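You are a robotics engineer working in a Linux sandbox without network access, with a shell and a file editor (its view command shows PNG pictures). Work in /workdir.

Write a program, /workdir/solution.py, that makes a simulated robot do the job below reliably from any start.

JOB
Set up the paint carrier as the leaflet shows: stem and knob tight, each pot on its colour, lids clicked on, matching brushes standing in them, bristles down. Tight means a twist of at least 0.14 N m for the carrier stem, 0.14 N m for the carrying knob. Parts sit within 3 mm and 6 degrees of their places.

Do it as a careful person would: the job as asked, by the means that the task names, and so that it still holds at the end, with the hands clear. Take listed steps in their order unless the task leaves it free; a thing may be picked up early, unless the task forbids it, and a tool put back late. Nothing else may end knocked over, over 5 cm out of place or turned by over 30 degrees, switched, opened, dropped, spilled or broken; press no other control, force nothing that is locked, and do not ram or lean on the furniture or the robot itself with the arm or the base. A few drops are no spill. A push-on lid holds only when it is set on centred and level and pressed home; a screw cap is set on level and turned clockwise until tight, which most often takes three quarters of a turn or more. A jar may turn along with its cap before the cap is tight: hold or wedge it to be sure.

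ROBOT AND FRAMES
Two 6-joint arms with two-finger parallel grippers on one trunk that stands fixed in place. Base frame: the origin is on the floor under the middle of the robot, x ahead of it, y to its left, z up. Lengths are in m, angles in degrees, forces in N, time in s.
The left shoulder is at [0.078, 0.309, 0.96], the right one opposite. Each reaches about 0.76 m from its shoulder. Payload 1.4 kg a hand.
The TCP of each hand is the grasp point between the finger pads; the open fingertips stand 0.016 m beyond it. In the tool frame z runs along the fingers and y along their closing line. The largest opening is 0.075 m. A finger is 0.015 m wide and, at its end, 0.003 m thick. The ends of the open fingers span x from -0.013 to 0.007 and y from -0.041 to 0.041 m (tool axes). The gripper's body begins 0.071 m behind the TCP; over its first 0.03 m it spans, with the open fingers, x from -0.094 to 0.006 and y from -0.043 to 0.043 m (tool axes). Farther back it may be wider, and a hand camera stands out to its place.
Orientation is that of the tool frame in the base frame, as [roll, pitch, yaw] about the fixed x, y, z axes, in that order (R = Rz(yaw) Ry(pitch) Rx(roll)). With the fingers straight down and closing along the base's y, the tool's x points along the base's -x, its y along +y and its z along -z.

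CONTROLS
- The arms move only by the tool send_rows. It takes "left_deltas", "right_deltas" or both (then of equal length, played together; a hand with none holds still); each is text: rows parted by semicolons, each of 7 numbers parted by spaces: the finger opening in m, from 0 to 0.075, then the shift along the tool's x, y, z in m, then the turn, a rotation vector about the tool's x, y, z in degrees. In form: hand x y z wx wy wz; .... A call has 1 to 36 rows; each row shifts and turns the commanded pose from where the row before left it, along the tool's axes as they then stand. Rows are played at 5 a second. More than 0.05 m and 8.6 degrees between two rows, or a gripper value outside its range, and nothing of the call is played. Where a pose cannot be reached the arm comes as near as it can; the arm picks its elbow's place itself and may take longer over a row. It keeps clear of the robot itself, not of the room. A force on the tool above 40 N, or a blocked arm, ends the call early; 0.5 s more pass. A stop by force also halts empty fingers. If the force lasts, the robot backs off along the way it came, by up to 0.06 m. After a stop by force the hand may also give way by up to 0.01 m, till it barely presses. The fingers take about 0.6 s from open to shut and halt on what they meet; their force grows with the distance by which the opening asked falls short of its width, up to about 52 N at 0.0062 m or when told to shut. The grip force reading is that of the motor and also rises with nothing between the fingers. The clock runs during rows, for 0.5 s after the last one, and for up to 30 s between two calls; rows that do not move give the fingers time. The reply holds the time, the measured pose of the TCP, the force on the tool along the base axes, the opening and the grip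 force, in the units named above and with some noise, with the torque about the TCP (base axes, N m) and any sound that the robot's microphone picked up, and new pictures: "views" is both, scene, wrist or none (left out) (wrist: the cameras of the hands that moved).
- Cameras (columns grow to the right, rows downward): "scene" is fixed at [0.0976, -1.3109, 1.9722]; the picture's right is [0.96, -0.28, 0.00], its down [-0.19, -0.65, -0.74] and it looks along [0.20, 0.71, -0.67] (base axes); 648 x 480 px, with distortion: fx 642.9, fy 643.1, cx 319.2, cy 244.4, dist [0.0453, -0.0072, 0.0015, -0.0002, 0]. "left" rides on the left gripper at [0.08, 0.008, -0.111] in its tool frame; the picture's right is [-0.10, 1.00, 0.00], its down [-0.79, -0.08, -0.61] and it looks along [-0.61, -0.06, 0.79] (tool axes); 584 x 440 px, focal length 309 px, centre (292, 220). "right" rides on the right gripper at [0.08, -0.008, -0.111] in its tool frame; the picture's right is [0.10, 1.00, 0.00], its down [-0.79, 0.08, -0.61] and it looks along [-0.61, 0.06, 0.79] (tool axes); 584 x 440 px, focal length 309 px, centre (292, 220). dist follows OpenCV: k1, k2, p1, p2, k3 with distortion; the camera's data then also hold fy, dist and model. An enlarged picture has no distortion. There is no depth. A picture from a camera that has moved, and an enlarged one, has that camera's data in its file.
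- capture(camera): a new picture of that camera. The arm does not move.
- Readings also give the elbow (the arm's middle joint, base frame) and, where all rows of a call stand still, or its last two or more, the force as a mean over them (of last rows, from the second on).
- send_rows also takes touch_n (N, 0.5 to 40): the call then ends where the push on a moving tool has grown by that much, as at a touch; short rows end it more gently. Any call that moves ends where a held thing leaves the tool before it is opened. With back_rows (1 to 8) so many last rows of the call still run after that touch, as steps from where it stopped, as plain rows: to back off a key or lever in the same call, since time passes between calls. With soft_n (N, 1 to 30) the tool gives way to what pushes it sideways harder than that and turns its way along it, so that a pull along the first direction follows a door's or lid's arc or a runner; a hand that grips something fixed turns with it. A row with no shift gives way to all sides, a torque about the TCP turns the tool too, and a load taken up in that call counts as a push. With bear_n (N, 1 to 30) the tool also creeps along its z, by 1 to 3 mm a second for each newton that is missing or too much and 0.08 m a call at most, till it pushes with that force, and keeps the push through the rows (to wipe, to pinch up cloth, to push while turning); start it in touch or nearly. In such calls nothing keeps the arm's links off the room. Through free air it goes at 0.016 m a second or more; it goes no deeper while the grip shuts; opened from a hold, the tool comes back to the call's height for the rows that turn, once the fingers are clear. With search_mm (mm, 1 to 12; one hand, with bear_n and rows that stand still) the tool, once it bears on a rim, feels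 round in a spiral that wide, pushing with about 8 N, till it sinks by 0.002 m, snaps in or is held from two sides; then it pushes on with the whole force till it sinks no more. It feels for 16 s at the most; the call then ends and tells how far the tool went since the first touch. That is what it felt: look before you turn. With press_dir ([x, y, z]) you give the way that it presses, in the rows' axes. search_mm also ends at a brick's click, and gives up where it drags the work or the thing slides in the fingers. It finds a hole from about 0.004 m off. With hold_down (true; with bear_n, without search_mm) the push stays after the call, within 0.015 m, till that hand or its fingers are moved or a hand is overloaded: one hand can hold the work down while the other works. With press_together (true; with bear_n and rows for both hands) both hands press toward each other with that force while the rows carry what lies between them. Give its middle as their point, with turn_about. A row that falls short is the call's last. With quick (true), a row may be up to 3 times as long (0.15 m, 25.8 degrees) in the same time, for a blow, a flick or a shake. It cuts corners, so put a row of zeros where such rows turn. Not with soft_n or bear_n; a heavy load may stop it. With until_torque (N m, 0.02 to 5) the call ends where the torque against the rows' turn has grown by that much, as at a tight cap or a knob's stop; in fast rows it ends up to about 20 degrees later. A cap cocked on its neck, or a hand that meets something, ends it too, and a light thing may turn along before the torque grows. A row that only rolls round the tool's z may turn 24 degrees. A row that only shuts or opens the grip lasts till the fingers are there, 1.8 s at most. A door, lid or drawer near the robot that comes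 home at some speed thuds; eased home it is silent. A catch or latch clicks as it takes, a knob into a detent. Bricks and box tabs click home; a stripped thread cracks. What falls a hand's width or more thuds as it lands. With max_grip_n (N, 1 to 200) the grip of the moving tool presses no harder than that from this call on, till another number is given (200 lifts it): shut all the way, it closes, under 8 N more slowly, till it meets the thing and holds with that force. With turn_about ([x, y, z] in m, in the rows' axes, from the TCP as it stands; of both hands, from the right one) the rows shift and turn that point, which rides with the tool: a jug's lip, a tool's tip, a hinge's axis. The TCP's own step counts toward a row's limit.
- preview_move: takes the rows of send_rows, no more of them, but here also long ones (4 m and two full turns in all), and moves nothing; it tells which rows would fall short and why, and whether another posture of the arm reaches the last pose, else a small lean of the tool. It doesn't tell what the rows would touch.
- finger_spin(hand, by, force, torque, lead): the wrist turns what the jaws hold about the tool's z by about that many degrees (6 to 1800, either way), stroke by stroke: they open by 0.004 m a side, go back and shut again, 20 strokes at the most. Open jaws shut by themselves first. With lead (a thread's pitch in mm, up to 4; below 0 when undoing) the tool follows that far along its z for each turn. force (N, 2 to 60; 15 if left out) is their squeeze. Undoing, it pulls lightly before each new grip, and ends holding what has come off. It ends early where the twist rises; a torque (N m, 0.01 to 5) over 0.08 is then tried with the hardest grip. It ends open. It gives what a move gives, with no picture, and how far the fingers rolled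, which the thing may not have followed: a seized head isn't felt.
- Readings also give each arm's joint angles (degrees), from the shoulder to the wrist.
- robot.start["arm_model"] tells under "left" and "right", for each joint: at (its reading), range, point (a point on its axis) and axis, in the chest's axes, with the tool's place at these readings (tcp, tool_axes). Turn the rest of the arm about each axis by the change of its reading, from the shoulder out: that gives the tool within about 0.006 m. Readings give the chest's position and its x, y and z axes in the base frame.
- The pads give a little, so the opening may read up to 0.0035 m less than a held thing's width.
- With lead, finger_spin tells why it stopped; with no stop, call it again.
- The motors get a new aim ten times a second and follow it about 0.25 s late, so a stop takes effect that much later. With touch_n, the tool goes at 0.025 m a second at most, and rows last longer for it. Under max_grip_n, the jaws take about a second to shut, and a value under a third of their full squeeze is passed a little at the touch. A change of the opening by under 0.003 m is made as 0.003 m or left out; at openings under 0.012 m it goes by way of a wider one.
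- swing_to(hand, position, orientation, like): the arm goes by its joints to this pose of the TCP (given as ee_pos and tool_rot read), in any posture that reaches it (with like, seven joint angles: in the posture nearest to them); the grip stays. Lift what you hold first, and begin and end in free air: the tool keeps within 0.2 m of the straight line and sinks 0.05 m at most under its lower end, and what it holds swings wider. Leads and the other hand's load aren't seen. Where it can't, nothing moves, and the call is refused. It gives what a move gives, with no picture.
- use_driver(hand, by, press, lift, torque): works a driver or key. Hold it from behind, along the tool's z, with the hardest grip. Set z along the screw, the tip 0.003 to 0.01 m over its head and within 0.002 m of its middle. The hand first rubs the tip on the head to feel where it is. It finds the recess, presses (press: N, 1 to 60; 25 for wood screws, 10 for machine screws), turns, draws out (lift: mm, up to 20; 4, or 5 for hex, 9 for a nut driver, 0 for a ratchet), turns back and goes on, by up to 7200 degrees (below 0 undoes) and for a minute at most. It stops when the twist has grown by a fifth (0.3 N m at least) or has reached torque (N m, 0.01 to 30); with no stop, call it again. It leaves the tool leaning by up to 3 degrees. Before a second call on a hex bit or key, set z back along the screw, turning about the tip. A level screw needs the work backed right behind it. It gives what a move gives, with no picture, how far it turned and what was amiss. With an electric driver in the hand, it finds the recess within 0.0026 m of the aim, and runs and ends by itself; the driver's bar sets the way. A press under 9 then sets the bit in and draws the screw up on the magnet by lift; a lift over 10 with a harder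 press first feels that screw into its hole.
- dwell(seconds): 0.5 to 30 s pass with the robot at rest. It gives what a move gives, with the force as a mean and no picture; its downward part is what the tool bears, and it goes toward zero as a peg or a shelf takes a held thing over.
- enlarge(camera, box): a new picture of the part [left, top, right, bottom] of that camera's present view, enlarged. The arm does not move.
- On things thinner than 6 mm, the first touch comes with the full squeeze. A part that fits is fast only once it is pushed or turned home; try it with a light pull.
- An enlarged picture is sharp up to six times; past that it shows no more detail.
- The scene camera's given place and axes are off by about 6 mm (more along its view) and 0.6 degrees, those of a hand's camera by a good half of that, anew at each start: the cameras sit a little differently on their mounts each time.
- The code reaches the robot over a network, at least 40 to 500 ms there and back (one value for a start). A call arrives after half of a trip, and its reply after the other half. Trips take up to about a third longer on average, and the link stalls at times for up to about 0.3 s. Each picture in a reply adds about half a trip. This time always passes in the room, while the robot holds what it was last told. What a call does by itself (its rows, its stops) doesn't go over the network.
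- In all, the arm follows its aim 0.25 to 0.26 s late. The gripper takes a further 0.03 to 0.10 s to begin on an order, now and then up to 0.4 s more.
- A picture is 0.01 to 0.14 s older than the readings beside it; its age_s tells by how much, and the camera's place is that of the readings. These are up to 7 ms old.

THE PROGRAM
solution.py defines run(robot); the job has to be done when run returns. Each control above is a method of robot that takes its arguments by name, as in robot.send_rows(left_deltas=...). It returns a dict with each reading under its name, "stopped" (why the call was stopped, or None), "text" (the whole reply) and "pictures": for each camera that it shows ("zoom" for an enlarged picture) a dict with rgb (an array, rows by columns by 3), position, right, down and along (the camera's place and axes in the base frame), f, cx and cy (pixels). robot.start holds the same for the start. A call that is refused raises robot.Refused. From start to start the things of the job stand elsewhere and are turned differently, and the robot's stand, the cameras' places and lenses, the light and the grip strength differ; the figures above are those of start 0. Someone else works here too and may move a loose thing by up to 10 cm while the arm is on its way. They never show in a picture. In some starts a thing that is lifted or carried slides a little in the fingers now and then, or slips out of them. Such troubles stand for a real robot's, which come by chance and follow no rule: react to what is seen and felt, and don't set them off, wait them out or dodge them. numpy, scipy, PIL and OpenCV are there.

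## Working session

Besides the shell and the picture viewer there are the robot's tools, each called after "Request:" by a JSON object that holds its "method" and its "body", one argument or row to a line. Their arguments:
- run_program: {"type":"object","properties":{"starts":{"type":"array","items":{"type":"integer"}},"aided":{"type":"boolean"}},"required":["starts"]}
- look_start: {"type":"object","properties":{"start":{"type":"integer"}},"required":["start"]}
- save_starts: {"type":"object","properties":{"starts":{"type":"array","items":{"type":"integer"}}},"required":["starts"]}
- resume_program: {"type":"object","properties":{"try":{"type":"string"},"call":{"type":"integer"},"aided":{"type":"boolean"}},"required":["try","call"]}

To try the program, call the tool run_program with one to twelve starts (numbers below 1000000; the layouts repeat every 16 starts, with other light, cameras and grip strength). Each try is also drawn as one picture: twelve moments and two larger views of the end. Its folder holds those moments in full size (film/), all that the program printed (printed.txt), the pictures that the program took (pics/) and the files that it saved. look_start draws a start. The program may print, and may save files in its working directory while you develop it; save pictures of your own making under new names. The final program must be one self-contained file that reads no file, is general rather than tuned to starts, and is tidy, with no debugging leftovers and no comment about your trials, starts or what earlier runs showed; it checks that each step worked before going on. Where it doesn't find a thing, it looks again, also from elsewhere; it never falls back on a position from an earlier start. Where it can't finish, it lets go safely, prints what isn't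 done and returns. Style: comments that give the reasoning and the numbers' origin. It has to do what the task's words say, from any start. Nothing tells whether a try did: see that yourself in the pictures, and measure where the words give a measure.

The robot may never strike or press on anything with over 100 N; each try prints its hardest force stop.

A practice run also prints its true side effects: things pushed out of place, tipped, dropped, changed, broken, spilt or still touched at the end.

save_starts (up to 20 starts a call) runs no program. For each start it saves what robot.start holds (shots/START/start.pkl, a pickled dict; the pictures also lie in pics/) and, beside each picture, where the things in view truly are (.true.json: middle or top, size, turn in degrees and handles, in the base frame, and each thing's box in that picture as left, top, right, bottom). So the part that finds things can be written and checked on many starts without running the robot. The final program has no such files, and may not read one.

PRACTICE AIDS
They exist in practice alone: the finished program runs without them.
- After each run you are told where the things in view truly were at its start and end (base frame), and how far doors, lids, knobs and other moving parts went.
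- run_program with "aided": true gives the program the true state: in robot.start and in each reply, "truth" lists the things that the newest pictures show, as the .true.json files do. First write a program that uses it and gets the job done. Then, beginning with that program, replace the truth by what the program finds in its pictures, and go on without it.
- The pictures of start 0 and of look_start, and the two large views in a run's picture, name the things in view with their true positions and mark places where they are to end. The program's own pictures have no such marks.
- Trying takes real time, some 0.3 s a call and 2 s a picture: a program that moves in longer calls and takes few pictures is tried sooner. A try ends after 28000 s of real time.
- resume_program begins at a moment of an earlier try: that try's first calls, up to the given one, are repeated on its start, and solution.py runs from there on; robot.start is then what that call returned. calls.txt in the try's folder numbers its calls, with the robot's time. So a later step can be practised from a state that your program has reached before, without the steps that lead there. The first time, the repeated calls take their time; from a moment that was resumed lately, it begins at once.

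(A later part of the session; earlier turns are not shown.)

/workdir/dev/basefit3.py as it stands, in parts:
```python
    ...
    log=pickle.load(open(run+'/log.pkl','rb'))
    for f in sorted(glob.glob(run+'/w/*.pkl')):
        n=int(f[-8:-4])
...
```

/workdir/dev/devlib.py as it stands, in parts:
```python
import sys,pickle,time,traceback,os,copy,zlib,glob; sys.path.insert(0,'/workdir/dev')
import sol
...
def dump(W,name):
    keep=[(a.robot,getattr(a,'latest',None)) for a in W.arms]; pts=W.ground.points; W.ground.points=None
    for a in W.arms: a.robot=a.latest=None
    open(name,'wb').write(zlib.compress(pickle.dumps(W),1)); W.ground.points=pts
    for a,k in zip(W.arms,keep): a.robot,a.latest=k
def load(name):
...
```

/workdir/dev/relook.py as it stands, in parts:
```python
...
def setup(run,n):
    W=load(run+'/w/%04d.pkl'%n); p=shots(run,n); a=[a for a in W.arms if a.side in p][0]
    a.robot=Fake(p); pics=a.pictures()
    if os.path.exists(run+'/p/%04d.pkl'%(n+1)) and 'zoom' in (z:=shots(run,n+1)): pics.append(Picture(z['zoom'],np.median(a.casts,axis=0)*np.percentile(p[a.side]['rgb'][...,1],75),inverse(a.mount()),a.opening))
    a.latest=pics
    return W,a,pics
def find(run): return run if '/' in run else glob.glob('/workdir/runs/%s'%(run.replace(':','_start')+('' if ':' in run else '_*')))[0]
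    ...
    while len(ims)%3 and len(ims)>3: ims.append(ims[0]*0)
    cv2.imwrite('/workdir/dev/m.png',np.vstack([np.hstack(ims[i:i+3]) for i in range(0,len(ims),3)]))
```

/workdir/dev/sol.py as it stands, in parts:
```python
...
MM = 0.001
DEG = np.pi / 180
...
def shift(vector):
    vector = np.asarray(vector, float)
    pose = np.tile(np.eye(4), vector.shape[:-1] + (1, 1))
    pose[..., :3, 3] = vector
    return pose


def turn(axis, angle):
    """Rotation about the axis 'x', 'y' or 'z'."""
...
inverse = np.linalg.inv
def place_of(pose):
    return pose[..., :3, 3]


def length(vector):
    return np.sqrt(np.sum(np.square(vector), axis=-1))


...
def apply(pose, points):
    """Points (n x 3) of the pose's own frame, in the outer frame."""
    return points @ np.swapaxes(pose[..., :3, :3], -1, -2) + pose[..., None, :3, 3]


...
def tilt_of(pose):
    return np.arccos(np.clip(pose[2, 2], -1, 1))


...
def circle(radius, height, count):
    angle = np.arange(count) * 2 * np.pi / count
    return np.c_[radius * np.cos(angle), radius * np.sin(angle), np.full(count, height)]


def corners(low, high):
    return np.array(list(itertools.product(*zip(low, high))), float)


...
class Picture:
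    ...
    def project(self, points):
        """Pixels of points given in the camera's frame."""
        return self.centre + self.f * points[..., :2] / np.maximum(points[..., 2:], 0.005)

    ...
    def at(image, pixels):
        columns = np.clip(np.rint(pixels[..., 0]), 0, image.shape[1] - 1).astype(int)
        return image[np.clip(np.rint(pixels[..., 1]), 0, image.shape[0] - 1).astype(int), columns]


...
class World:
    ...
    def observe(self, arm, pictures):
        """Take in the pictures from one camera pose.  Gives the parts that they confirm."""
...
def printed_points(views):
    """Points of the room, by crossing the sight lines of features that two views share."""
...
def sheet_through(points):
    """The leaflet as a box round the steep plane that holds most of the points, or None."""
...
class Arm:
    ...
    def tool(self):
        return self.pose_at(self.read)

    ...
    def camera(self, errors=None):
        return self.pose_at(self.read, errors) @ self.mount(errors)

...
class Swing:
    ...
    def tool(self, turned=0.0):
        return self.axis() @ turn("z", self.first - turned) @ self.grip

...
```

Request:
{"method": "run_program", "body": {
  "starts": [101,1,2,3,6,9,10,11,12,15,16,24],
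  "aided": true
}}

```text
start 101: the program ran to its end; ended at 3929 s after 1705 calls; force stops 0; side effects: none; picture: runs/027_start101/film.png
truly, at the start (base frame, m): carrier base middle [0.467, 0.005, 0.761], turned -73.0 degrees; red pot middle [0.68, 0.429, 0.767], turned 14.0 degrees; red stubby brush middle [0.519, -0.282, 0.756], turned -96.0 degrees; yellow pot middle [0.44, 0.204, 0.771], turned -90.0 degrees; yellow stubby brush middle [0.509, -0.378, 0.756], turned -96.0 degrees; green pot middle [0.528, 0.305, 0.771], turned -178.0 degrees; green stubby brush middle [0.524, -0.234, 0.756], turned -96.0 degrees; blue pot middle [0.44, 0.376, 0.771], turned -90.0 degrees; blue stubby brush middle [0.514, -0.33, 0.756], turned -96.0 degrees; purple pot middle [0.725, 0.256, 0.767], turned -80.0 degrees; purple stubby brush middle [0.504, -0.425, 0.756], turned -96.0 degrees; funnel lid middle [0.335, 0.376, 0.752], turned 90.0 degrees; funnel lid middle [0.335, 0.29, 0.752], turned 90.0 degrees; funnel lid middle [0.335, 0.204, 0.752], turned 90.0 degrees; funnel lid middle [0.363, -0.228, 0.752], turned 84.0 degrees; funnel lid middle [0.34, -0.332, 0.752], turned -2.0 degrees
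truly, at the end (base frame, m): carrier base middle [0.467, 0.005, 0.761], turned -73.0 degrees; red pot middle [0.68, 0.429, 0.767], turned 14.0 degrees; red stubby brush middle [0.519, -0.282, 0.756], turned -96.0 degrees; yellow pot middle [0.44, 0.204, 0.771], turned -90.0 degrees; yellow stubby brush middle [0.509, -0.378, 0.756], turned -96.0 degrees; green pot middle [0.528, 0.305, 0.771], turned -178.0 degrees; green stubby brush middle [0.524, -0.234, 0.756], turned -96.0 degrees; blue pot middle [0.44, 0.376, 0.771], turned -90.0 degrees; blue stubby brush middle [0.514, -0.33, 0.756], turned -96.0 degrees; purple pot middle [0.725, 0.256, 0.767], turned -80.0 degrees; purple stubby brush middle [0.504, -0.425, 0.756], turned -96.0 degrees; funnel lid middle [0.335, 0.376, 0.752], turned 90.0 degrees; funnel lid middle [0.335, 0.29, 0.752], turned 90.0 degrees; funnel lid middle [0.335, 0.204, 0.752], turned 90.0 degrees; funnel lid middle [0.363, -0.228, 0.752], turned 84.0 degrees; funnel lid middle [0.34, -0.332, 0.752], turned -2.0 degrees
Setback: the purple pot is nowhere to be seen
Setback: the purple pot is nowhere to be seen
Setback: the purple pot is nowhere to be seen
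Setback: the purple pot is nowhere to be seen
Setback: the purple pot is nowhere to be seen
Setback: the purple pot is nowhere to be seen
Setback: the purple pot is nowhere to be seen
Setback: the purple pot is nowhere to be seen
Setback: the purple pot is nowhere to be seen
Setback: the purple pot is nowhere to be seen
Setback: the purple pot is nowhere to be seen
Setback: the purple pot is nowhere to be seen
Not done: stem, knob, red pot, yellow pot, green pot, blue pot, purple pot, lid, lid, lid, lid, lid, red brush, yellow brush, green brush, blue brush, purple brush

start 1: the program ran to its end; ended at 1414 s after 854 calls; force stops 0; side effects: none; picture: runs/027_start1/film.png
truly, at the start (base frame, m): carrier base middle [0.414, -0.109, 0.761], turned 129.0 degrees; red pot middle [0.56, 0.34, 0.771], turned 179.0 degrees; red stubby brush middle [0.501, -0.362, 0.756], turned -90.0 degrees; yellow pot middle [0.433, 0.142, 0.771], turned -88.0 degrees; yellow stubby brush middle [0.501, -0.458, 0.756], turned -90.0 degrees; green pot middle [0.497, 0.234, 0.771], turned 29.0 degrees; green stubby brush middle [0.501, -0.314, 0.756], turned -90.0 degrees; blue pot middle [0.427, 0.314, 0.771], turned -88.0 degrees; blue stubby brush middle [0.501, -0.41, 0.756], turned -90.0 degrees; purple pot middle [0.513, 0.125, 0.771], turned -12.0 degrees; purple stubby brush middle [0.501, -0.506, 0.756], turned -90.0 degrees; funnel lid middle [0.322, 0.31, 0.752], turned 92.0 degrees; funnel lid middle [0.325, 0.224, 0.752], turned 92.0 degrees; funnel lid middle [0.328, 0.138, 0.752], turned 92.0 degrees; funnel lid middle [0.34, -0.324, 0.752], turned 90.0 degrees; funnel lid middle [0.34, -0.41, 0.752], turned 90.0 degrees
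truly, at the end (base frame, m): carrier base middle [0.412, -0.107, 0.761], turned 11.0 degrees; red pot middle [0.425, -0.174, 0.779], turned -19.0 degrees; red stubby brush middle [0.425, -0.174, 0.824], turned 141.0 degrees; yellow pot middle [0.479, -0.117, 0.779], turned 108.0 degrees; yellow stubby brush middle [0.479, -0.117, 0.824], turned -169.0 degrees; green pot middle [0.441, -0.046, 0.779], turned 144.0 degrees; green stubby brush middle [0.441, -0.047, 0.824], turned 12.0 degrees; blue pot middle [0.362, -0.061, 0.779], turned 104.0 degrees; blue stubby brush middle [0.362, -0.061, 0.824], turned 10.0 degrees; purple pot middle [0.352, -0.14, 0.779], turned -69.0 degrees; purple stubby brush middle [0.353, -0.14, 0.824], turned 152.0 degrees; funnel lid middle [0.362, -0.061, 0.801], turned 50.0 degrees; funnel lid middle [0.441, -0.046, 0.801], turned -11.0 degrees; funnel lid middle [0.352, -0.14, 0.801], turned 53.0 degrees; funnel lid middle [0.479, -0.117, 0.801], turned 120.0 degrees; funnel lid middle [0.425, -0.174, 0.801], turned 75.0 degrees
The carrier is set up.

start 2: the program ran to its end; ended at 1463 s after 863 calls; force stops 0; side effects: none; picture: runs/027_start2/film.png
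truly, at the start (base frame, m): carrier base middle [0.471, -0.069, 0.761], turned -83.0 degrees; red pot middle [0.545, 0.326, 0.771], turned -90.0 degrees; red stubby brush middle [0.509, -0.311, 0.756], turned -87.0 degrees; yellow pot middle [0.44, 0.154, 0.771], turned -90.0 degrees; yellow stubby brush middle [0.515, -0.406, 0.756], turned -87.0 degrees; green pot middle [0.645, 0.169, 0.767], turned -123.0 degrees; green stubby brush middle [0.507, -0.263, 0.756], turned -87.0 degrees; blue pot middle [0.44, 0.326, 0.771], turned -90.0 degrees; blue stubby brush middle [0.512, -0.359, 0.756], turned -87.0 degrees; purple pot middle [0.661, 0.26, 0.767], turned 161.0 degrees; purple stubby brush middle [0.518, -0.454, 0.756], turned -87.0 degrees; funnel lid middle [0.335, 0.326, 0.752], turned 90.0 degrees; funnel lid middle [0.335, 0.24, 0.752], turned 90.0 degrees; funnel lid middle [0.335, 0.154, 0.752], turned 90.0 degrees; funnel lid middle [0.346, -0.282, 0.752], turned 93.0 degrees; funnel lid middle [0.351, -0.368, 0.752], turned 93.0 degrees
truly, at the end (base frame, m): carrier base middle [0.468, -0.065, 0.761], turned -142.0 degrees; red pot middle [0.426, -0.012, 0.779], turned -147.0 degrees; red stubby brush middle [0.427, -0.012, 0.824], turned -11.0 degrees; yellow pot middle [0.405, -0.089, 0.779], turned -136.0 degrees; yellow stubby brush middle [0.406, -0.089, 0.824], turned 138.0 degrees; green pot middle [0.471, -0.134, 0.779], turned 102.0 degrees; green stubby brush middle [0.471, -0.133, 0.824], turned 131.0 degrees; blue pot middle [0.534, -0.084, 0.779], turned 114.0 degrees; blue stubby brush middle [0.534, -0.085, 0.824], turned -172.0 degrees; purple pot middle [0.506, -0.009, 0.779], turned 60.0 degrees; purple stubby brush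 middle [0.507, -0.009, 0.824], turned -2.0 degrees; funnel lid middle [0.426, -0.012, 0.801], turned 16.0 degrees; funnel lid middle [0.506, -0.009, 0.801], turned -28.0 degrees; funnel lid middle [0.534, -0.084, 0.801], turned -34.0 degrees; funnel lid middle [0.405, -0.089, 0.801], turned 106.0 degrees; funnel lid middle [0.471, -0.134, 0.801], turned 51.0 degrees
The carrier is set up.

start 3: the program ran to its end; ended at 1682 s after 1065 calls; force stops 0; side effects: none; picture: runs/027_start3/film.png
truly, at the start (base frame, m): carrier base middle [0.483, -0.004, 0.761], turned -98.0 degrees; red pot middle [0.599, 0.399, 0.771], turned -124.0 degrees; red stubby brush middle [0.565, -0.281, 0.756], turned -97.0 degrees; yellow pot middle [0.478, 0.213, 0.771], turned -87.0 degrees; yellow stubby brush middle [0.553, -0.376, 0.756], turned -97.0 degrees; green pot middle [0.705, 0.302, 0.767], turned 53.0 degrees; green stubby brush middle [0.571, -0.233, 0.756], turned -97.0 degrees; blue pot middle [0.469, 0.385, 0.771], turned -87.0 degrees; blue stubby brush middle [0.559, -0.329, 0.756], turned -97.0 degrees; purple pot middle [0.593, 0.195, 0.771], turned 79.0 degrees; purple stubby brush middle [0.547, -0.424, 0.756], turned -97.0 degrees; funnel lid middle [0.364, 0.379, 0.752], turned 93.0 degrees; funnel lid middle [0.369, 0.293, 0.752], turned 93.0 degrees; funnel lid middle [0.373, 0.207, 0.752], turned 93.0 degrees; funnel lid middle [0.41, -0.223, 0.752], turned 83.0 degrees; funnel lid middle [0.411, -0.304, 0.752], turned 65.0 degrees
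truly, at the end (base frame, m): carrier base middle [0.501, 0.02, 0.761], turned -146.0 degrees; red pot middle [0.462, 0.076, 0.779], turned 174.0 degrees; red stubby brush middle [0.463, 0.076, 0.824], turned 104.0 degrees; yellow pot middle [0.435, 0.001, 0.779], turned 77.0 degrees; yellow stubby brush middle [0.435, 0.0, 0.824], turned 93.0 degrees; green pot middle [0.498, -0.049, 0.779], turned 150.0 degrees; green stubby brush middle [0.498, -0.049, 0.824], turned 114.0 degrees; blue pot middle [0.564, -0.004, 0.779], turned -76.0 degrees; blue stubby brush middle [0.563, -0.004, 0.824], turned -173.0 degrees; purple pot middle [0.543, 0.074, 0.779], turned -28.0 degrees; purple stubby brush middle [0.543, 0.074, 0.824], turned -26.0 degrees; funnel lid middle [0.498, -0.049, 0.801], turned 160.0 degrees; funnel lid middle [0.435, 0.001, 0.801], turned -109.0 degrees; funnel lid middle [0.462, 0.076, 0.801], turned -84.0 degrees; funnel lid middle [0.543, 0.074, 0.801], turned -72.0 degrees; funnel lid middle [0.564, -0.004, 0.801], turned -127.0 degrees
The carrier is set up.

start 6: the program ran to its end; ended at 882 s after 462 calls; force stops 0; side effects: none; picture: runs/027_start6/film.png
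truly, at the start (base frame, m): carrier base middle [0.387, -0.114, 0.761], turned -161.0 degrees; red pot middle [0.545, 0.276, 0.771], turned -90.0 degrees; red stubby brush middle [0.502, -0.361, 0.756], turned -86.0 degrees; yellow pot middle [0.44, 0.104, 0.771], turned -90.0 degrees; yellow stubby brush middle [0.508, -0.457, 0.756], turned -86.0 degrees; green pot middle [0.56, 0.093, 0.771], turned -61.0 degrees; green stubby brush middle [0.498, -0.313, 0.756], turned -86.0 degrees; blue pot middle [0.44, 0.276, 0.771], turned -90.0 degrees; blue stubby brush middle [0.505, -0.409, 0.756], turned -86.0 degrees; purple pot middle [0.729, 0.158, 0.767], turned 137.0 degrees; purple stubby brush middle [0.511, -0.505, 0.756], turned -86.0 degrees; funnel lid middle [0.335, 0.276, 0.752], turned 90.0 degrees; funnel lid middle [0.335, 0.19, 0.752], turned 90.0 degrees; funnel lid middle [0.335, 0.104, 0.752], turned 90.0 degrees; funnel lid middle [0.338, -0.334, 0.752], turned 94.0 degrees; funnel lid middle [0.325, -0.443, 0.752], turned -10.0 degrees
truly, at the end (base frame, m): carrier base middle [0.384, -0.115, 0.761], turned 59.0 degrees; red pot middle [0.443, -0.15, 0.779], turned 67.0 degrees; red stubby brush middle [0.502, -0.361, 0.756], turned -86.0 degrees; yellow stubby brush middle [0.508, -0.457, 0.756], turned -86.0 degrees; green pot middle [0.357, -0.053, 0.779], turned 170.0 degrees; green stubby brush middle [0.498, -0.313, 0.756], turned -86.0 degrees; blue pot middle [0.317, -0.122, 0.779], turned 140.0 degrees; blue stubby brush middle [0.505, -0.409, 0.756], turned -86.0 degrees; purple pot middle [0.729, 0.158, 0.767], turned 137.0 degrees; purple stubby brush middle [0.511, -0.505, 0.756], turned -86.0 degrees; funnel lid middle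 [0.335, 0.276, 0.752], turned 90.0 degrees; funnel lid middle [0.335, 0.19, 0.752], turned 90.0 degrees; funnel lid middle [0.335, 0.104, 0.752], turned 90.0 degrees; funnel lid middle [0.338, -0.334, 0.752], turned 94.0 degrees; funnel lid middle [0.325, -0.443, 0.752], turned -10.0 degrees; carrier stem middle [0.384, -0.115, 0.817], turned -79.0 degrees
Setback: no grip takes the purple pot from where it lies to its place
Setback: no grip takes the purple pot from where it lies to its place
Setback: no grip takes the purple pot from where it lies to its place
Setback: no grip takes the purple pot from where it lies to its place
Setback: no grip takes the purple pot from where it lies to its place
Setback: no grip takes the purple pot from where it lies to its place
Setback: no grip takes the purple pot from where it lies to its place
Setback: no grip takes the purple pot from where it lies to its place
Not done: purple pot, lid, lid, lid, lid, lid, red brush, yellow brush, green brush, blue brush, purple brush

start 9: the program ran to its end; ended at 1615 s after 946 calls; force stops 0; side effects: none; picture: runs/027_start9/film.png
truly, at the start (base frame, m): carrier base middle [0.472, 0.01, 0.761], turned -79.0 degrees; red pot middle [0.561, 0.381, 0.771], turned 160.0 degrees; red stubby brush middle [0.545, -0.255, 0.756], turned -86.0 degrees; yellow pot middle [0.478, 0.221, 0.771], turned -92.0 degrees; yellow stubby brush middle [0.552, -0.351, 0.756], turned -86.0 degrees; green pot middle [0.7, 0.312, 0.767], turned 50.0 degrees; green stubby brush middle [0.542, -0.208, 0.756], turned -86.0 degrees; blue pot middle [0.484, 0.393, 0.771], turned -92.0 degrees; blue stubby brush middle [0.549, -0.303, 0.756], turned -86.0 degrees; purple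 pot middle [0.56, 0.207, 0.771], turned -7.0 degrees; purple stubby brush middle [0.556, -0.399, 0.756], turned -86.0 degrees; funnel lid middle [0.379, 0.397, 0.752], turned 88.0 degrees; funnel lid middle [0.376, 0.311, 0.752], turned 88.0 degrees; funnel lid middle [0.373, 0.225, 0.752], turned 88.0 degrees; funnel lid middle [0.382, -0.229, 0.752], turned 94.0 degrees; funnel lid middle [0.364, -0.32, 0.752], turned -53.0 degrees
truly, at the end (base frame, m): carrier base middle [0.474, 0.029, 0.761], turned -154.0 degrees; red pot middle [0.445, 0.091, 0.779], turned 39.0 degrees; red stubby brush middle [0.445, 0.091, 0.824], turned 75.0 degrees; yellow pot middle [0.407, 0.02, 0.779], turned 140.0 degrees; yellow stubby brush middle [0.407, 0.019, 0.824], turned 77.0 degrees; green pot middle [0.462, -0.038, 0.779], turned 69.0 degrees; green stubby brush middle [0.462, -0.037, 0.824], turned -165.0 degrees; blue pot middle [0.534, -0.003, 0.779], turned -155.0 degrees; blue stubby brush middle [0.534, -0.003, 0.824], turned -25.0 degrees; purple pot middle [0.523, 0.077, 0.779], turned -123.0 degrees; purple stubby brush middle [0.523, 0.077, 0.824], turned -54.0 degrees; funnel lid middle [0.523, 0.077, 0.801], turned -60.0 degrees; funnel lid middle [0.445, 0.091, 0.801], turned 164.0 degrees; funnel lid middle [0.407, 0.02, 0.801], turned 113.0 degrees; funnel lid middle [0.534, -0.003, 0.801], turned -128.0 degrees; funnel lid middle [0.462, -0.038, 0.801], turned 21.0 degrees
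The carrier is set up.

start 10: the program ran to its end; ended at 1809 s after 1194 calls; force stops 2, the hardest at 40 N; side effects: none; picture: runs/027_start10/film.png
truly, at the start (base frame, m): carrier base middle [0.489, -0.061, 0.761], turned -176.0 degrees; red pot middle [0.599, 0.336, 0.771], turned -90.0 degrees; red stubby brush middle [0.564, -0.318, 0.756], turned -98.0 degrees; yellow pot middle [0.494, 0.165, 0.771], turned -90.0 degrees; yellow stubby brush middle [0.551, -0.413, 0.756], turned -98.0 degrees; green pot middle [0.554, 0.257, 0.771], turned 24.0 degrees; green stubby brush middle [0.571, -0.271, 0.756], turned -98.0 degrees; blue pot middle [0.494, 0.337, 0.771], turned -90.0 degrees; blue stubby brush middle [0.558, -0.366, 0.756], turned -98.0 degrees; purple pot middle [0.609, 0.179, 0.771], turned -78.0 degrees; purple stubby brush middle [0.545, -0.461, 0.756], turned -98.0 degrees; funnel lid middle [0.389, 0.337, 0.752], turned 90.0 degrees; funnel lid middle [0.389, 0.251, 0.752], turned 90.0 degrees; funnel lid middle [0.389, 0.165, 0.752], turned 90.0 degrees; funnel lid middle [0.41, -0.259, 0.752], turned 82.0 degrees; funnel lid middle [0.376, -0.345, 0.752], turned 96.0 degrees
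truly, at the end (base frame, m): carrier base middle [0.478, -0.059, 0.761], turned -46.0 degrees; red pot middle [0.428, -0.106, 0.779], turned -61.0 degrees; red stubby brush middle [0.43, -0.105, 0.824], turned -166.0 degrees; yellow pot middle [0.507, -0.12, 0.779], turned 56.0 degrees; yellow stubby brush middle [0.507, -0.12, 0.824], turned 174.0 degrees; green pot middle [0.545, -0.049, 0.779], turned -174.0 degrees; green stubby brush middle [0.545, -0.049, 0.824], turned -36.0 degrees; blue pot middle [0.489, 0.009, 0.779], turned 20.0 degrees; blue stubby brush middle [0.489, 0.008, 0.824], turned -46.0 degrees; purple pot middle [0.417, -0.027, 0.779], turned -96.0 degrees; purple stubby brush middle [0.414, -0.029, 0.824], turned -59.0 degrees; funnel lid middle [0.417, -0.027, 0.801], turned 53.0 degrees; funnel lid middle [0.489, 0.009, 0.801], turned -1.0 degrees; funnel lid middle [0.545, -0.049, 0.801], turned -148.0 degrees; funnel lid middle [0.507, -0.12, 0.801], turned 53.0 degrees; funnel lid middle [0.428, -0.106, 0.801], turned 145.0 degrees
Setback: stopped in row 15 (right hand): the force on the tool passed its limit at 40 N (the readings are from after the stop); the commanded pose is now the measured one
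Setback: stopped in row 3 (right hand): the force on the tool passed its limit at 40 N (the readings are from after the stop); the commanded pose is now the measured one
Setback: the purple brush does not come to rest over its place
Setback: the left hand has no room or reach for this grip on the purple brush
Setback: the base is not seen as it was turned
Setback: the base is not seen as it was turned
The carrier is set up.

start 11: the program ran to its end; ended at 695 s after 344 calls; force stops 0; side effects: none; picture: runs/027_start11/film.png
truly, at the start (base frame, m): carrier base middle [0.498, -0.008, 0.761], turned -105.0 degrees; red pot middle [0.558, 0.402, 0.771], turned 105.0 degrees; red stubby brush middle [0.554, -0.254, 0.756], turned -88.0 degrees; yellow pot middle [0.493, 0.231, 0.771], turned -89.0 degrees; yellow stubby brush middle [0.557, -0.35, 0.756], turned -88.0 degrees; green pot middle [0.562, 0.286, 0.771], turned -159.0 degrees; green stubby brush middle [0.552, -0.207, 0.756], turned -88.0 degrees; blue pot middle [0.489, 0.403, 0.771], turned -89.0 degrees; blue stubby brush middle [0.555, -0.302, 0.756], turned -88.0 degrees; purple pot middle [0.566, 0.21, 0.771], turned 14.0 degrees; purple stubby brush middle [0.559, -0.398, 0.756], turned -88.0 degrees; funnel lid middle [0.384, 0.4, 0.752], turned 91.0 degrees; funnel lid middle [0.386, 0.314, 0.752], turned 91.0 degrees; funnel lid middle [0.388, 0.228, 0.752], turned 91.0 degrees; funnel lid middle [0.391, -0.222, 0.752], turned 92.0 degrees; funnel lid middle [0.394, -0.308, 0.752], turned 92.0 degrees
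truly, at the end (base frame, m): carrier base middle [0.498, -0.008, 0.761], turned -106.0 degrees; red pot middle [0.558, 0.402, 0.771], turned 105.0 degrees; red stubby brush middle [0.554, -0.254, 0.756], turned -88.0 degrees; yellow pot middle [0.493, 0.231, 0.771], turned -89.0 degrees; yellow stubby brush middle [0.557, -0.35, 0.756], turned -88.0 degrees; green pot middle [0.562, 0.286, 0.771], turned -159.0 degrees; green stubby brush middle [0.552, -0.206, 0.756], turned -88.0 degrees; blue pot middle [0.489, 0.403, 0.771], turned -89.0 degrees; blue stubby brush middle [0.556, -0.302, 0.756], turned -88.0 degrees; purple pot middle [0.566, 0.21, 0.771], turned 14.0 degrees; purple stubby brush middle [0.559, -0.398, 0.756], turned -88.0 degrees; funnel lid middle [0.384, 0.4, 0.752], turned 91.0 degrees; funnel lid middle [0.386, 0.314, 0.752], turned 91.0 degrees; funnel lid middle [0.388, 0.228, 0.752], turned 91.0 degrees; funnel lid middle [0.392, -0.222, 0.752], turned 92.0 degrees; funnel lid middle [0.395, -0.308, 0.752], turned 92.0 degrees
Setback: the base is not seen where it was
Setback: the base is not seen where it was
Setback: the base is not seen where it was
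Setback: the base is not seen where it was
Setback: the base is not seen where it was
Setback: the base is not seen where it was
Setback: the base is not seen where it was
Setback: the base is not seen where it was
Setback: the base is not seen where it was
Setback: the base is not seen where it was
Setback: the base is not seen where it was
Not done: knob, red pot, yellow pot, green pot, blue pot, purple pot, lid, lid, lid, lid, lid, red brush, yellow brush, green brush, blue brush, purple brush

start 12: the program ran to its end; ended at 1504 s after 930 calls; force stops 0; side effects: none; picture: runs/027_start12/film.png
truly, at the start (base frame, m): carrier base middle [0.513, -0.118, 0.761], turned 18.0 degrees; red pot middle [0.563, 0.273, 0.771], turned -158.0 degrees; red stubby brush middle [0.558, -0.375, 0.756], turned -93.0 degrees; yellow pot middle [0.483, 0.098, 0.771], turned -91.0 degrees; yellow stubby brush middle [0.553, -0.471, 0.756], turned -93.0 degrees; green pot middle [0.559, 0.127, 0.771], turned 38.0 degrees; green stubby brush middle [0.56, -0.327, 0.756], turned -93.0 degrees; blue pot middle [0.485, 0.27, 0.771], turned -91.0 degrees; blue stubby brush middle [0.555, -0.423, 0.756], turned -93.0 degrees; purple stubby brush middle [0.55, -0.519, 0.756], turned -93.0 degrees; funnel lid middle [0.38, 0.271, 0.752], turned 89.0 degrees; funnel lid middle [0.379, 0.185, 0.752], turned 89.0 degrees; funnel lid middle [0.378, 0.099, 0.752], turned 89.0 degrees; funnel lid middle [0.399, -0.329, 0.752], turned 87.0 degrees; funnel lid middle [0.425, -0.429, 0.752], turned -166.0 degrees; carrier stem middle [0.484, 0.184, 0.793], turned 89.0 degrees
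truly, at the end (base frame, m): carrier base middle [0.503, -0.107, 0.761], turned -12.0 degrees; red pot middle [0.489, -0.173, 0.779], turned -89.0 degrees; red stubby brush middle [0.49, -0.173, 0.824], turned 138.0 degrees; yellow pot middle [0.562, -0.14, 0.779], turned -11.0 degrees; yellow stubby brush middle [0.562, -0.14, 0.824], turned 179.0 degrees; green pot middle [0.553, -0.062, 0.779], turned -81.0 degrees; green stubby brush middle [0.552, -0.062, 0.824], turned 10.0 degrees; blue pot middle [0.475, -0.045, 0.779], turned -155.0 degrees; blue stubby brush middle [0.475, -0.046, 0.824], turned 9.0 degrees; purple pot middle [0.436, -0.114, 0.779], turned 14.0 degrees; purple stubby brush middle [0.436, -0.114, 0.824], turned 140.0 degrees; funnel lid middle [0.436, -0.114, 0.801], turned 108.0 degrees; funnel lid middle [0.475, -0.045, 0.801], turned 39.0 degrees; funnel lid middle [0.562, -0.14, 0.801], turned -175.0 degrees; funnel lid middle [0.553, -0.062, 0.801], turned 81.0 degrees; funnel lid middle [0.489, -0.173, 0.801], turned -72.0 degrees
Setback: the base is not seen where it was
Setback: the base is not seen where it was
The carrier is set up.

start 15: the program ran to its end; ended at 1627 s after 873 calls; force stops 0; side effects: none; picture: runs/027_start15/film.png
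truly, at the start (base frame, m): carrier base middle [0.426, -0.151, 0.761], turned -88.0 degrees; red pot middle [0.545, 0.226, 0.771], turned -90.0 degrees; red stubby brush middle [0.518, -0.411, 0.756], turned -95.0 degrees; yellow pot middle [0.44, 0.054, 0.771], turned -90.0 degrees; yellow stubby brush middle [0.51, -0.507, 0.756], turned -95.0 degrees; green pot middle [0.712, 0.177, 0.767], turned 43.0 degrees; green stubby brush middle [0.522, -0.363, 0.756], turned -95.0 degrees; blue pot middle [0.44, 0.226, 0.771], turned -90.0 degrees; blue stubby brush middle [0.514, -0.459, 0.756], turned -95.0 degrees; purple pot middle [0.55, 0.102, 0.771], turned 67.0 degrees; purple stubby brush middle [0.506, -0.555, 0.756], turned -95.0 degrees; funnel lid middle [0.335, 0.226, 0.752], turned 90.0 degrees; funnel lid middle [0.335, 0.14, 0.752], turned 90.0 degrees; funnel lid middle [0.335, 0.054, 0.752], turned 90.0 degrees; funnel lid middle [0.361, -0.36, 0.752], turned 85.0 degrees; funnel lid middle [0.354, -0.446, 0.752], turned 85.0 degrees
truly, at the end (base frame, m): carrier base middle [0.421, -0.152, 0.761], turned -146.0 degrees; red pot middle [0.383, -0.096, 0.779], turned -139.0 degrees; red stubby brush middle [0.383, -0.096, 0.824], turned -25.0 degrees; yellow pot middle [0.356, -0.171, 0.779], turned 103.0 degrees; yellow stubby brush middle [0.356, -0.171, 0.824], turned 125.0 degrees; green pot middle [0.419, -0.219, 0.779], turned -99.0 degrees; green stubby brush middle [0.419, -0.219, 0.824], turned 124.0 degrees; blue pot middle [0.485, -0.175, 0.779], turned 123.0 degrees; blue stubby brush middle [0.485, -0.176, 0.824], turned -176.0 degrees; purple pot middle [0.463, -0.098, 0.779], turned -45.0 degrees; purple stubby brush middle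 [0.463, -0.097, 0.824], turned -15.0 degrees; funnel lid middle [0.463, -0.098, 0.801], turned -15.0 degrees; funnel lid middle [0.383, -0.096, 0.801], turned -16.0 degrees; funnel lid middle [0.356, -0.171, 0.801], turned -88.0 degrees; funnel lid middle [0.485, -0.175, 0.801], turned 43.0 degrees; funnel lid middle [0.419, -0.219, 0.801], turned 51.0 degrees
The carrier is set up.

start 16: the program ran to its end; ended at 1766 s after 862 calls; force stops 0; side effects: none; picture: runs/027_start16/film.png
truly, at the start (base frame, m): carrier base middle [0.454, -0.054, 0.761], turned -156.0 degrees; red pot middle [0.629, 0.321, 0.771], turned 7.0 degrees; red stubby brush middle [0.546, -0.308, 0.756], turned -91.0 degrees; yellow pot middle [0.494, 0.157, 0.771], turned -90.0 degrees; yellow stubby brush middle [0.545, -0.404, 0.756], turned -91.0 degrees; green pot middle [0.599, 0.243, 0.771], turned -90.0 degrees; green stubby brush middle [0.547, -0.26, 0.756], turned -91.0 degrees; blue pot middle [0.494, 0.329, 0.771], turned -90.0 degrees; blue stubby brush middle [0.546, -0.356, 0.756], turned -91.0 degrees; purple pot middle [0.599, 0.157, 0.771], turned -90.0 degrees; purple stubby brush middle [0.544, -0.452, 0.756], turned -91.0 degrees; funnel lid middle [0.389, 0.329, 0.752], turned 90.0 degrees; funnel lid middle [0.389, 0.243, 0.752], turned 90.0 degrees; funnel lid middle [0.389, 0.157, 0.752], turned 90.0 degrees; funnel lid middle [0.386, -0.267, 0.752], turned 89.0 degrees; funnel lid middle [0.425, -0.367, 0.752], turned -161.0 degrees
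truly, at the end (base frame, m): carrier base middle [0.447, -0.045, 0.761], turned -57.0 degrees; red pot middle [0.39, -0.082, 0.779], turned 32.0 degrees; red stubby brush middle [0.39, -0.082, 0.824], turned 174.0 degrees; yellow pot middle [0.464, -0.111, 0.779], turned -88.0 degrees; yellow stubby brush middle [0.464, -0.11, 0.824], turned 164.0 degrees; green pot middle [0.514, -0.049, 0.779], turned 84.0 degrees; green stubby brush middle [0.514, -0.05, 0.824], turned -167.0 degrees; blue pot middle [0.471, 0.019, 0.779], turned -60.0 degrees; blue stubby brush middle [0.471, 0.018, 0.824], turned 35.0 degrees; purple pot middle [0.394, -0.001, 0.779], turned -76.0 degrees; purple stubby brush middle [0.394, -0.001, 0.824], turned 24.0 degrees; funnel lid middle [0.514, -0.049, 0.801], turned -104.0 degrees; funnel lid middle [0.464, -0.111, 0.801], turned -154.0 degrees; funnel lid middle [0.39, -0.082, 0.801], turned 56.0 degrees; funnel lid middle [0.394, -0.001, 0.801], turned -101.0 degrees; funnel lid middle [0.471, 0.019, 0.801], turned 106.0 degrees
Setback: the base is not seen as it was turned
The carrier is set up.

start 24: the program ran to its end; ended at 1677 s after 860 calls; force stops 0; side effects: none; picture: runs/027_start24/film.png
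truly, at the start (base frame, m): carrier base middle [0.271, -0.015, 0.761], turned 16.0 degrees; red pot middle [0.422, 0.41, 0.771], turned -86.0 degrees; red stubby brush middle [0.401, -0.262, 0.756], turned -90.0 degrees; yellow pot middle [0.329, 0.232, 0.771], turned -86.0 degrees; yellow stubby brush middle [0.401, -0.358, 0.756], turned -90.0 degrees; green pot middle [0.571, 0.264, 0.767], turned -136.0 degrees; green stubby brush middle [0.401, -0.214, 0.756], turned -90.0 degrees; blue pot middle [0.317, 0.403, 0.771], turned -86.0 degrees; blue stubby brush middle [0.401, -0.31, 0.756], turned -90.0 degrees; purple pot middle [0.553, 0.359, 0.767], turned 120.0 degrees; purple stubby brush middle [0.401, -0.406, 0.756], turned -90.0 degrees; funnel lid middle [0.213, 0.396, 0.752], turned 94.0 degrees; funnel lid middle [0.218, 0.311, 0.752], turned 94.0 degrees; funnel lid middle [0.224, 0.225, 0.752], turned 94.0 degrees; funnel lid middle [0.24, -0.224, 0.752], turned 90.0 degrees; funnel lid middle [0.23, -0.305, 0.752], turned 166.0 degrees
truly, at the end (base frame, m): carrier base middle [0.272, -0.024, 0.761], turned -121.0 degrees; red pot middle [0.214, 0.011, 0.779], turned 94.0 degrees; red stubby brush middle [0.214, 0.011, 0.824], turned 10.0 degrees; yellow pot middle [0.221, -0.068, 0.779], turned 103.0 degrees; yellow stubby brush middle [0.221, -0.068, 0.824], turned 69.0 degrees; green pot middle [0.298, -0.087, 0.779], turned 139.0 degrees; green stubby brush middle [0.298, -0.087, 0.824], turned 149.0 degrees; blue pot middle [0.34, -0.019, 0.779], turned -156.0 degrees; blue stubby brush middle [0.34, -0.018, 0.824], turned -151.0 degrees; purple pot middle [0.288, 0.042, 0.779], turned 163.0 degrees; purple stubby brush middle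 [0.288, 0.041, 0.824], turned 8.0 degrees; funnel lid middle [0.221, -0.068, 0.801], turned -77.0 degrees; funnel lid middle [0.214, 0.011, 0.801], turned -170.0 degrees; funnel lid middle [0.288, 0.042, 0.801], turned -144.0 degrees; funnel lid middle [0.34, -0.019, 0.801], turned 79.0 degrees; funnel lid middle [0.298, -0.087, 0.801], turned 112.0 degrees
The carrier is set up.
```

```bash
cd /workdir; python3 dev/summ.py 027
```

```text
== 027_start1 854 1414s s20 | k10 | p25 | p0 | p45 | TURN | p0 u3 | p45 | l10 17N | l10 13N | l10 14N | l20 16N | l10 14N | b-62 | b-62 | b-62 | b-54 | TURN | b-62
== 027_start10 1194 1808s s30 | k10 | p25 | p25 u3 | p45 u3 | TURN | p0 | TURN | 493:p25 slid4 | l10 u4 16N | l10 u5 11N | l10 15N | l10 12N | TURN | l20 7N | 796:b-46 u7 slid20 <811 stopped in row 15 (right hand): the force on the tool passed its limit at 40 N (the readings are from after the stop); the commanded pose is now the measured one> <813 stopped in row 3 (right hand): the force on the tool passed its limit at 40 N (the readings are from after the stop); the commanded pose is now the measured one> <859 the purple brush does not come to rest over its place> | b-46 u5 | 915:b-46 u7 peck3 slid18 | 994:b-46 slid23 <1010 the left hand has no room or reach for this grip on the purple brush> | b-62 | b-62 | 1094:TURN <1107 the base is not seen as it was turned> | TURN | 1123:TURN <1138 the base is not seen as it was turned> | 1142:b-75 u4 slid18
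== 027_start101 1705 3929s 142: the purple pot is nowhere to be seen | 284: the purple pot is nowhere to be seen | 426: the purple pot is nowhere to be seen | 568: the purple pot is nowhere to be seen | 710: the purple pot is nowhere to be seen | 852: the purple pot is nowhere to be seen | 994: the purple pot is nowhere to be seen | 1136: the purple pot is nowhere to be seen | 1278: the purple pot is nowhere to be seen | 1420: the purple pot is nowhere to be seen | 1562: the purple pot is nowhere to be seen | 1704: the purple pot is nowhere to be seen
== 027_start11 344 695s s20 | 174:k20 <303 the base is not seen where it was>
== 027_start12 930 1504s s40 | 179:k20 <278 the base is not seen where it was> | p25 | p45 | p45 | TURN | p25 | p35 | l20 15N | l10 16N | l10 16N | l-12 12N | TURN | l20 u3 14N | b-62 | b-62 | b-62 u4 | b-62 | TURN | b-62
== 027_start15 873 1627s s30 | k10 | p15 | p25 | p25 | p45 | p45RELAY | p15 | l10 14N | l10 11N | 589:l10 slid4 15N | l20 12N | l20 12N | 693:b-62 slid9 | b-62 | b-62 | b-62 | TURN | b-62
== 027_start16 862 1766s s20 | k10 | p25 | p0 | p45 u3 | TURN | p25 | p0 | l0 u3 13N | l10 13N | l10 11N | l10 14N | TURN | l20 13N | b-62 | b-62 | b-62 | b-62 | 795:TURN <808 the base is not seen as it was turned> | b-62
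== 027_start2 863 1463s s30 | k10 | p25 | p35 | p35 | p45 | p35RELAY | p15 | l10 12N | l10 11N | l10 15N | l20 14N | l40 12N | b-62 | b-62 | b-62 u3 | b-62 | TURN | b-62
== 027_start24 860 1676s s10 | k0 | p0 | p15 | p0 u3 | TURN | p0 | TURN | p15 | l0 16N | l-12 11N | l-12 13N | l-25 14N | TURN | l-25 15N | b-62 | b-62 | TURN | b-62 | TURN | b-62 | TURN | b-62
== 027_start3 1065 1682s 69:s20 slid17 | k20 u3 | p25 | p25 | p0 u3 | TURN | p0 u3 | p45 | 546:l10 u7 peck3 14N | l20 13N | l10 14N | l10 18N | TURN | l10 u3 12N | b-62 | b-62 | b-62 u3 | TURN | b-62 | TURN | b-62
== 027_start6 462 882s s20 | k10 | p25 | p0 | p35 | TURN | 422:p0 <452 no grip takes the purple pot from where it lies to its place>
== 027_start9 946 1615s s10 u3 | k20 | 331:p15 slid7 | p25 | p0 | p15 u3 | TURN | p45 | l10 17N | l20 13N | l10 12N | l10 17N | TURN | l10 16N | b-62 | b-62 | b-62 | 844:b-46 u3 slid9 | TURN | b-62
```

```bash
cd /workdir; cat > dev/leaf.py <<'EOF'
import sys; sys.path.insert(0,'/workdir/dev')
from devlib import *
from relook import *
ims=[]
for arg in sys.argv[1:]:
    run=find(arg); S=sorted(glob.glob(run+'/s/*.pkl')); Wf=load(S[1]); B=[f for f in Wf.fixtures[1:] if f.half.max()>.03][:1]
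    for b in B: P=inverse(b.into); print(arg,place_of(P).round(3),(2*b.half).round(3),P[:3,2],'base',place_of(Wf.base.pose)[:2])
    best=[]
    for f in sorted(glob.glob(run+'/w/*.pkl'))[:22]:
        n=int(f[-8:-4]); W,a,pics=setup(run,n)
        if abs(tilt_of(a.tool())/DEG-130)<5 and a.tool()[0,2]>0.3: best.append((a,pics[0]))
    for a,pic in (best[1],best[-2]):
        im=np.clip(pic.rgb[...,::-1]*255,0,255).astype(np.uint8).copy()
        for b in B:
            c=pic.project(apply(inverse(a.camera())@inverse(b.into),corners(-b.half,b.half))).astype(int)
            for i in range(8):
                for k in (1,2,4): cv2.line(im,tuple(c[i].tolist()),tuple(c[i^k].tolist()),(0,0,255),1)
        cv2.putText(im,arg,(5,18),0,.6,(0,0,255),2); ims.append(im[:330])
while len(ims)%4: ims.append(ims[0]*0)
cv2.imwrite('/workdir/dev/m.png',cv2.resize(np.vstack([np.hstack(ims[i:i+4]) for i in range(0,len(ims),4)]),None,fx=.75,fy=.75,interpolation=cv2.INTER_AREA))
EOF
python3 dev/leaf.py 027:101 027:6 027:15 027:2 027:12 027:24
```

```text
027:101 [0.77 0.03 0.14] [0.53 0.34 0.02] [-0.86 -0.06  0.51] base [0.46 0.  ]
027:6 [ 0.73 -0.11  0.14] [0.48 0.34 0.02] [ 0.86 -0.05 -0.51] base [ 0.39 -0.12]
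027:15 [ 0.77 -0.12  0.14] [0.47 0.34 0.02] [ 0.87 -0.   -0.49] base [ 0.43 -0.15]
027:2 [ 0.76 -0.09  0.14] [0.48 0.35 0.02] [-0.86  0.    0.51] base [ 0.48 -0.07]
027:12 [ 0.83 -0.08  0.14] [0.49 0.35 0.02] [-0.87 -0.06  0.49] base [ 0.51 -0.12]Traceback (most recent call last):
  File "/workdir/dev/leaf.py", line 12, in <module>
    for a,pic in (best[1],best[-2]):
                  ~~~~^^^
IndexError: list index out of range
```

```bash
cd /workdir; sed -i 's/for a,pic in (best\[1\],best\[-2\]):/print(len(best),[a.side[0] for a,_ in best])\n    for a,pic in best[:1]+best[-1:]:/; s/\[:22\]/[:30]/' dev/leaf.py; python3 dev/leaf.py 027:101 027:6 027:15 027:2 027:12 027:24 | grep -v base
```

```text
6 ['r', 'r', 'r', 'l', 'l', 'l']
6 ['r', 'r', 'r', 'l', 'l', 'l']
6 ['r', 'r', 'r', 'l', 'l', 'l']
6 ['r', 'r', 'r', 'l', 'l', 'l']
7 ['r', 'r', 'r', 'l', 'l', 'l', 'l']
1 ['l']
```

View /workdir/dev/m.png

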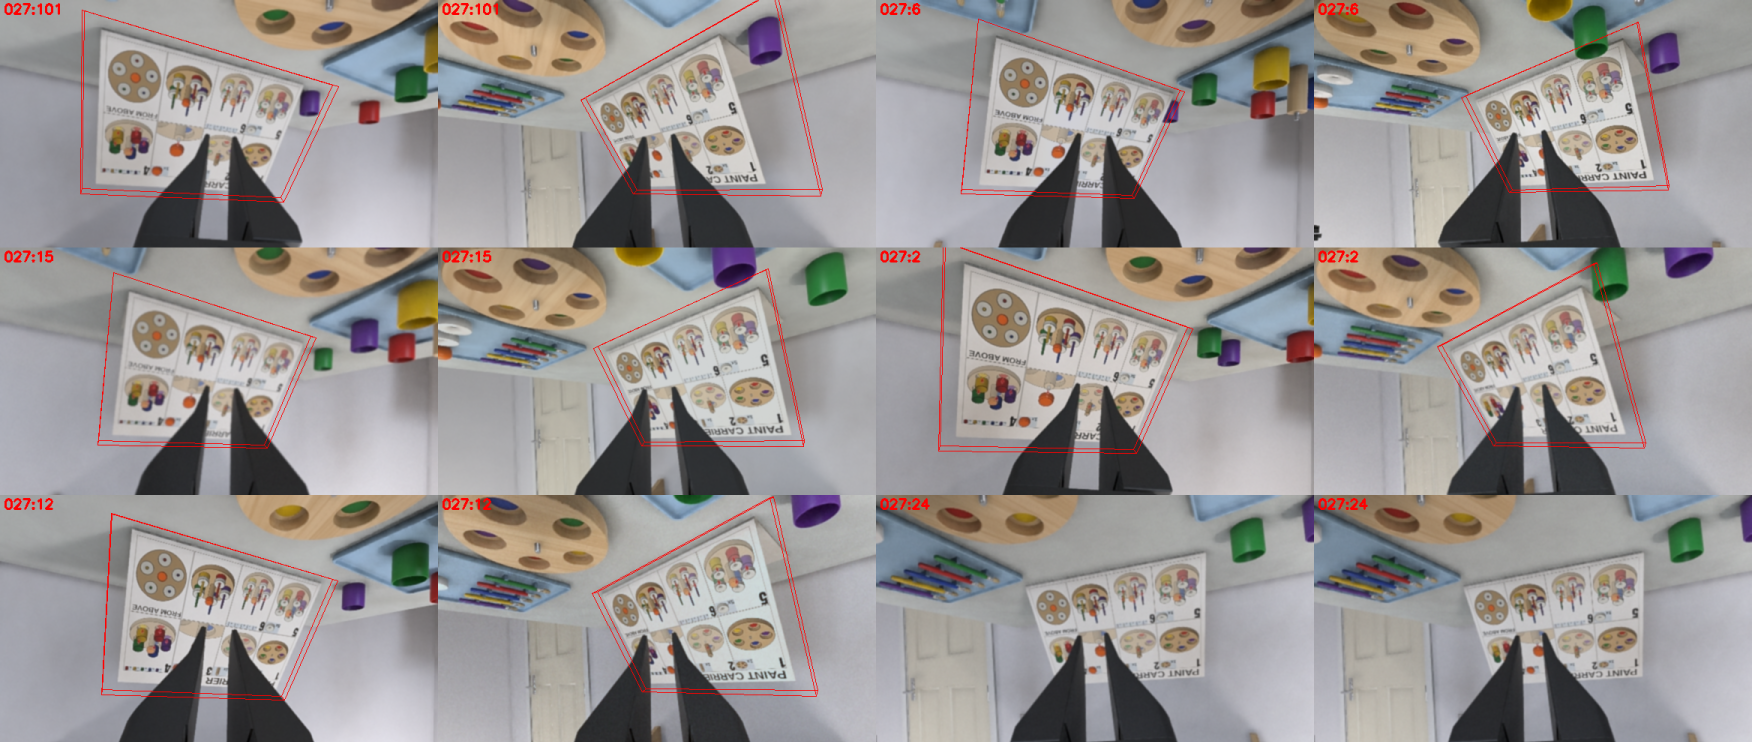

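```bash
cd /workdir; cat > /tmp/c.py <<'EOF'
import sys; sys.path.insert(0,'/workdir/dev')
from devlib import *
from relook import *
names=set(); V={}
for run in sorted(glob.glob('/workdir/runs/027_*')+glob.glob('/workdir/runs/025_*')):
    L=pickle.load(open(run+'/log.pkl','rb')); names|={t['name'] for l in L[:80] for t in l[2].get('truth',[])}
    views=[]
    for f in sorted(glob.glob(run+'/w/*.pkl'))[:26]:
        W=load(f); n=int(f[-8:-4]); a=[a for a in W.arms if a.side==L[n][1]['camera']][0]
        if abs(tilt_of(a.tool())/DEG-130)<3 and a.tool()[0,2]>0.3 and len(W.sought)==1:
            W,a,pics=setup(run,n); W.observe(a,pics); views.append((pics[0],a.camera()))
    if len(views)<4: continue
    points=printed_points(views); behind=points-place_of(W.base.pose); points=points[(behind[:,0]>.05)&(length(behind)<.6)&(points[:,2]>.012)]
    b=sheet_through(points); P=inverse(b.into)
    if P[1,0]>0: P=P@turn('y',np.pi)
    if P[2,1]<0: P=P@turn('x',np.pi)
    own=apply(inverse(P),points); P=P@shift([0,-P[2,3]/P[2,1],np.median(own[:,2])]); own=apply(inverse(P),points)
    g=np.stack([*np.meshgrid(np.arange(-280,280)*MM,np.arange(340,-20,-1)*MM),np.zeros((360,560))],-1); I=[]
    for pic,cam in views:
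        u=pic.project(apply(inverse(cam)@P,g)).astype(np.float32); im=cv2.remap(pic.rgb,u[...,0],u[...,1],1); im[pic.at(pic.free,u)==0]=np.nan; I.append(im)
    V[run[-9:]]=(points,own,P,np.nan_to_num(np.nanmedian(I,axis=0)))
    print(run[-11:],len(points),place_of(P).round(3),'tilt %.1f'%(np.arcsin(abs(P[2,2]))/DEG))
pickle.dump(V,open('/tmp/leaf.pkl','wb')); print(names)
ims=[]
for k in list(V)[:]:
    if k.endswith(('101','t6','15','t4')):
        im=np.clip(V[k][3][...,::-1]*255,0,255).astype(np.uint8).copy()
        for p in V[k][1]:
            if abs(p[2])<.008: cv2.circle(im,(int(280+p[0]/MM),int(340-p[1]/MM)),1,(0,0,255),-1)
        ims.append(im)
cv2.imwrite('dev/m.png',np.vstack([np.hstack(ims[:2]),np.hstack(ims[2:4])]))
EOF
python3 -W ignore /tmp/c.py
```

```text
/025_start0 2235 [ 0.71 -0.1  -0.  ] tilt 29.6
025_start13 2295 [0.63 0.   0.  ] tilt 31.1
025_start14 2021 [ 0.64 -0.18  0.  ] tilt 30.3
/025_start4 2166 [ 0.59 -0.09 -0.  ] tilt 29.6
/025_start7 2575 [ 0.72 -0.13  0.  ] tilt 31.2
/027_start1 1205 [ 0.7  -0.22 -0.  ] tilt 29.7
027_start10 2541 [ 0.72 -0.07  0.  ] tilt 30.7
27_start101 2172 [0.69 0.02 0.  ] tilt 30.5
027_start11 2639 [0.74 0.04 0.  ] tilt 29.8
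027_start12 3002 [ 0.75 -0.09 -0.  ] tilt 29.7
027_start15 1824 [ 0.69 -0.12 -0.  ] tilt 29.6
027_start16 2807 [ 0.71 -0.1  -0.  ] tilt 30.0
/027_start2 1984 [ 0.67 -0.09  0.  ] tilt 30.9
/027_start3 3050 [0.72 0.04 0.  ] tilt 30.4
/027_start6 2030 [ 0.65 -0.1  -0.  ] tilt 30.6
/027_start9 1266 [ 0.75 -0.04 -0.  ] tilt 29.9
{'red pot', 'purple pot', 'funnel lid', 'purple stubby brush', 'carrier stem', 'green stubby brush', 'yellow stubby brush', 'yellow pot', 'blue stubby brush', 'red stubby brush', 'green pot', 'blue pot', 'carrier base'}
```

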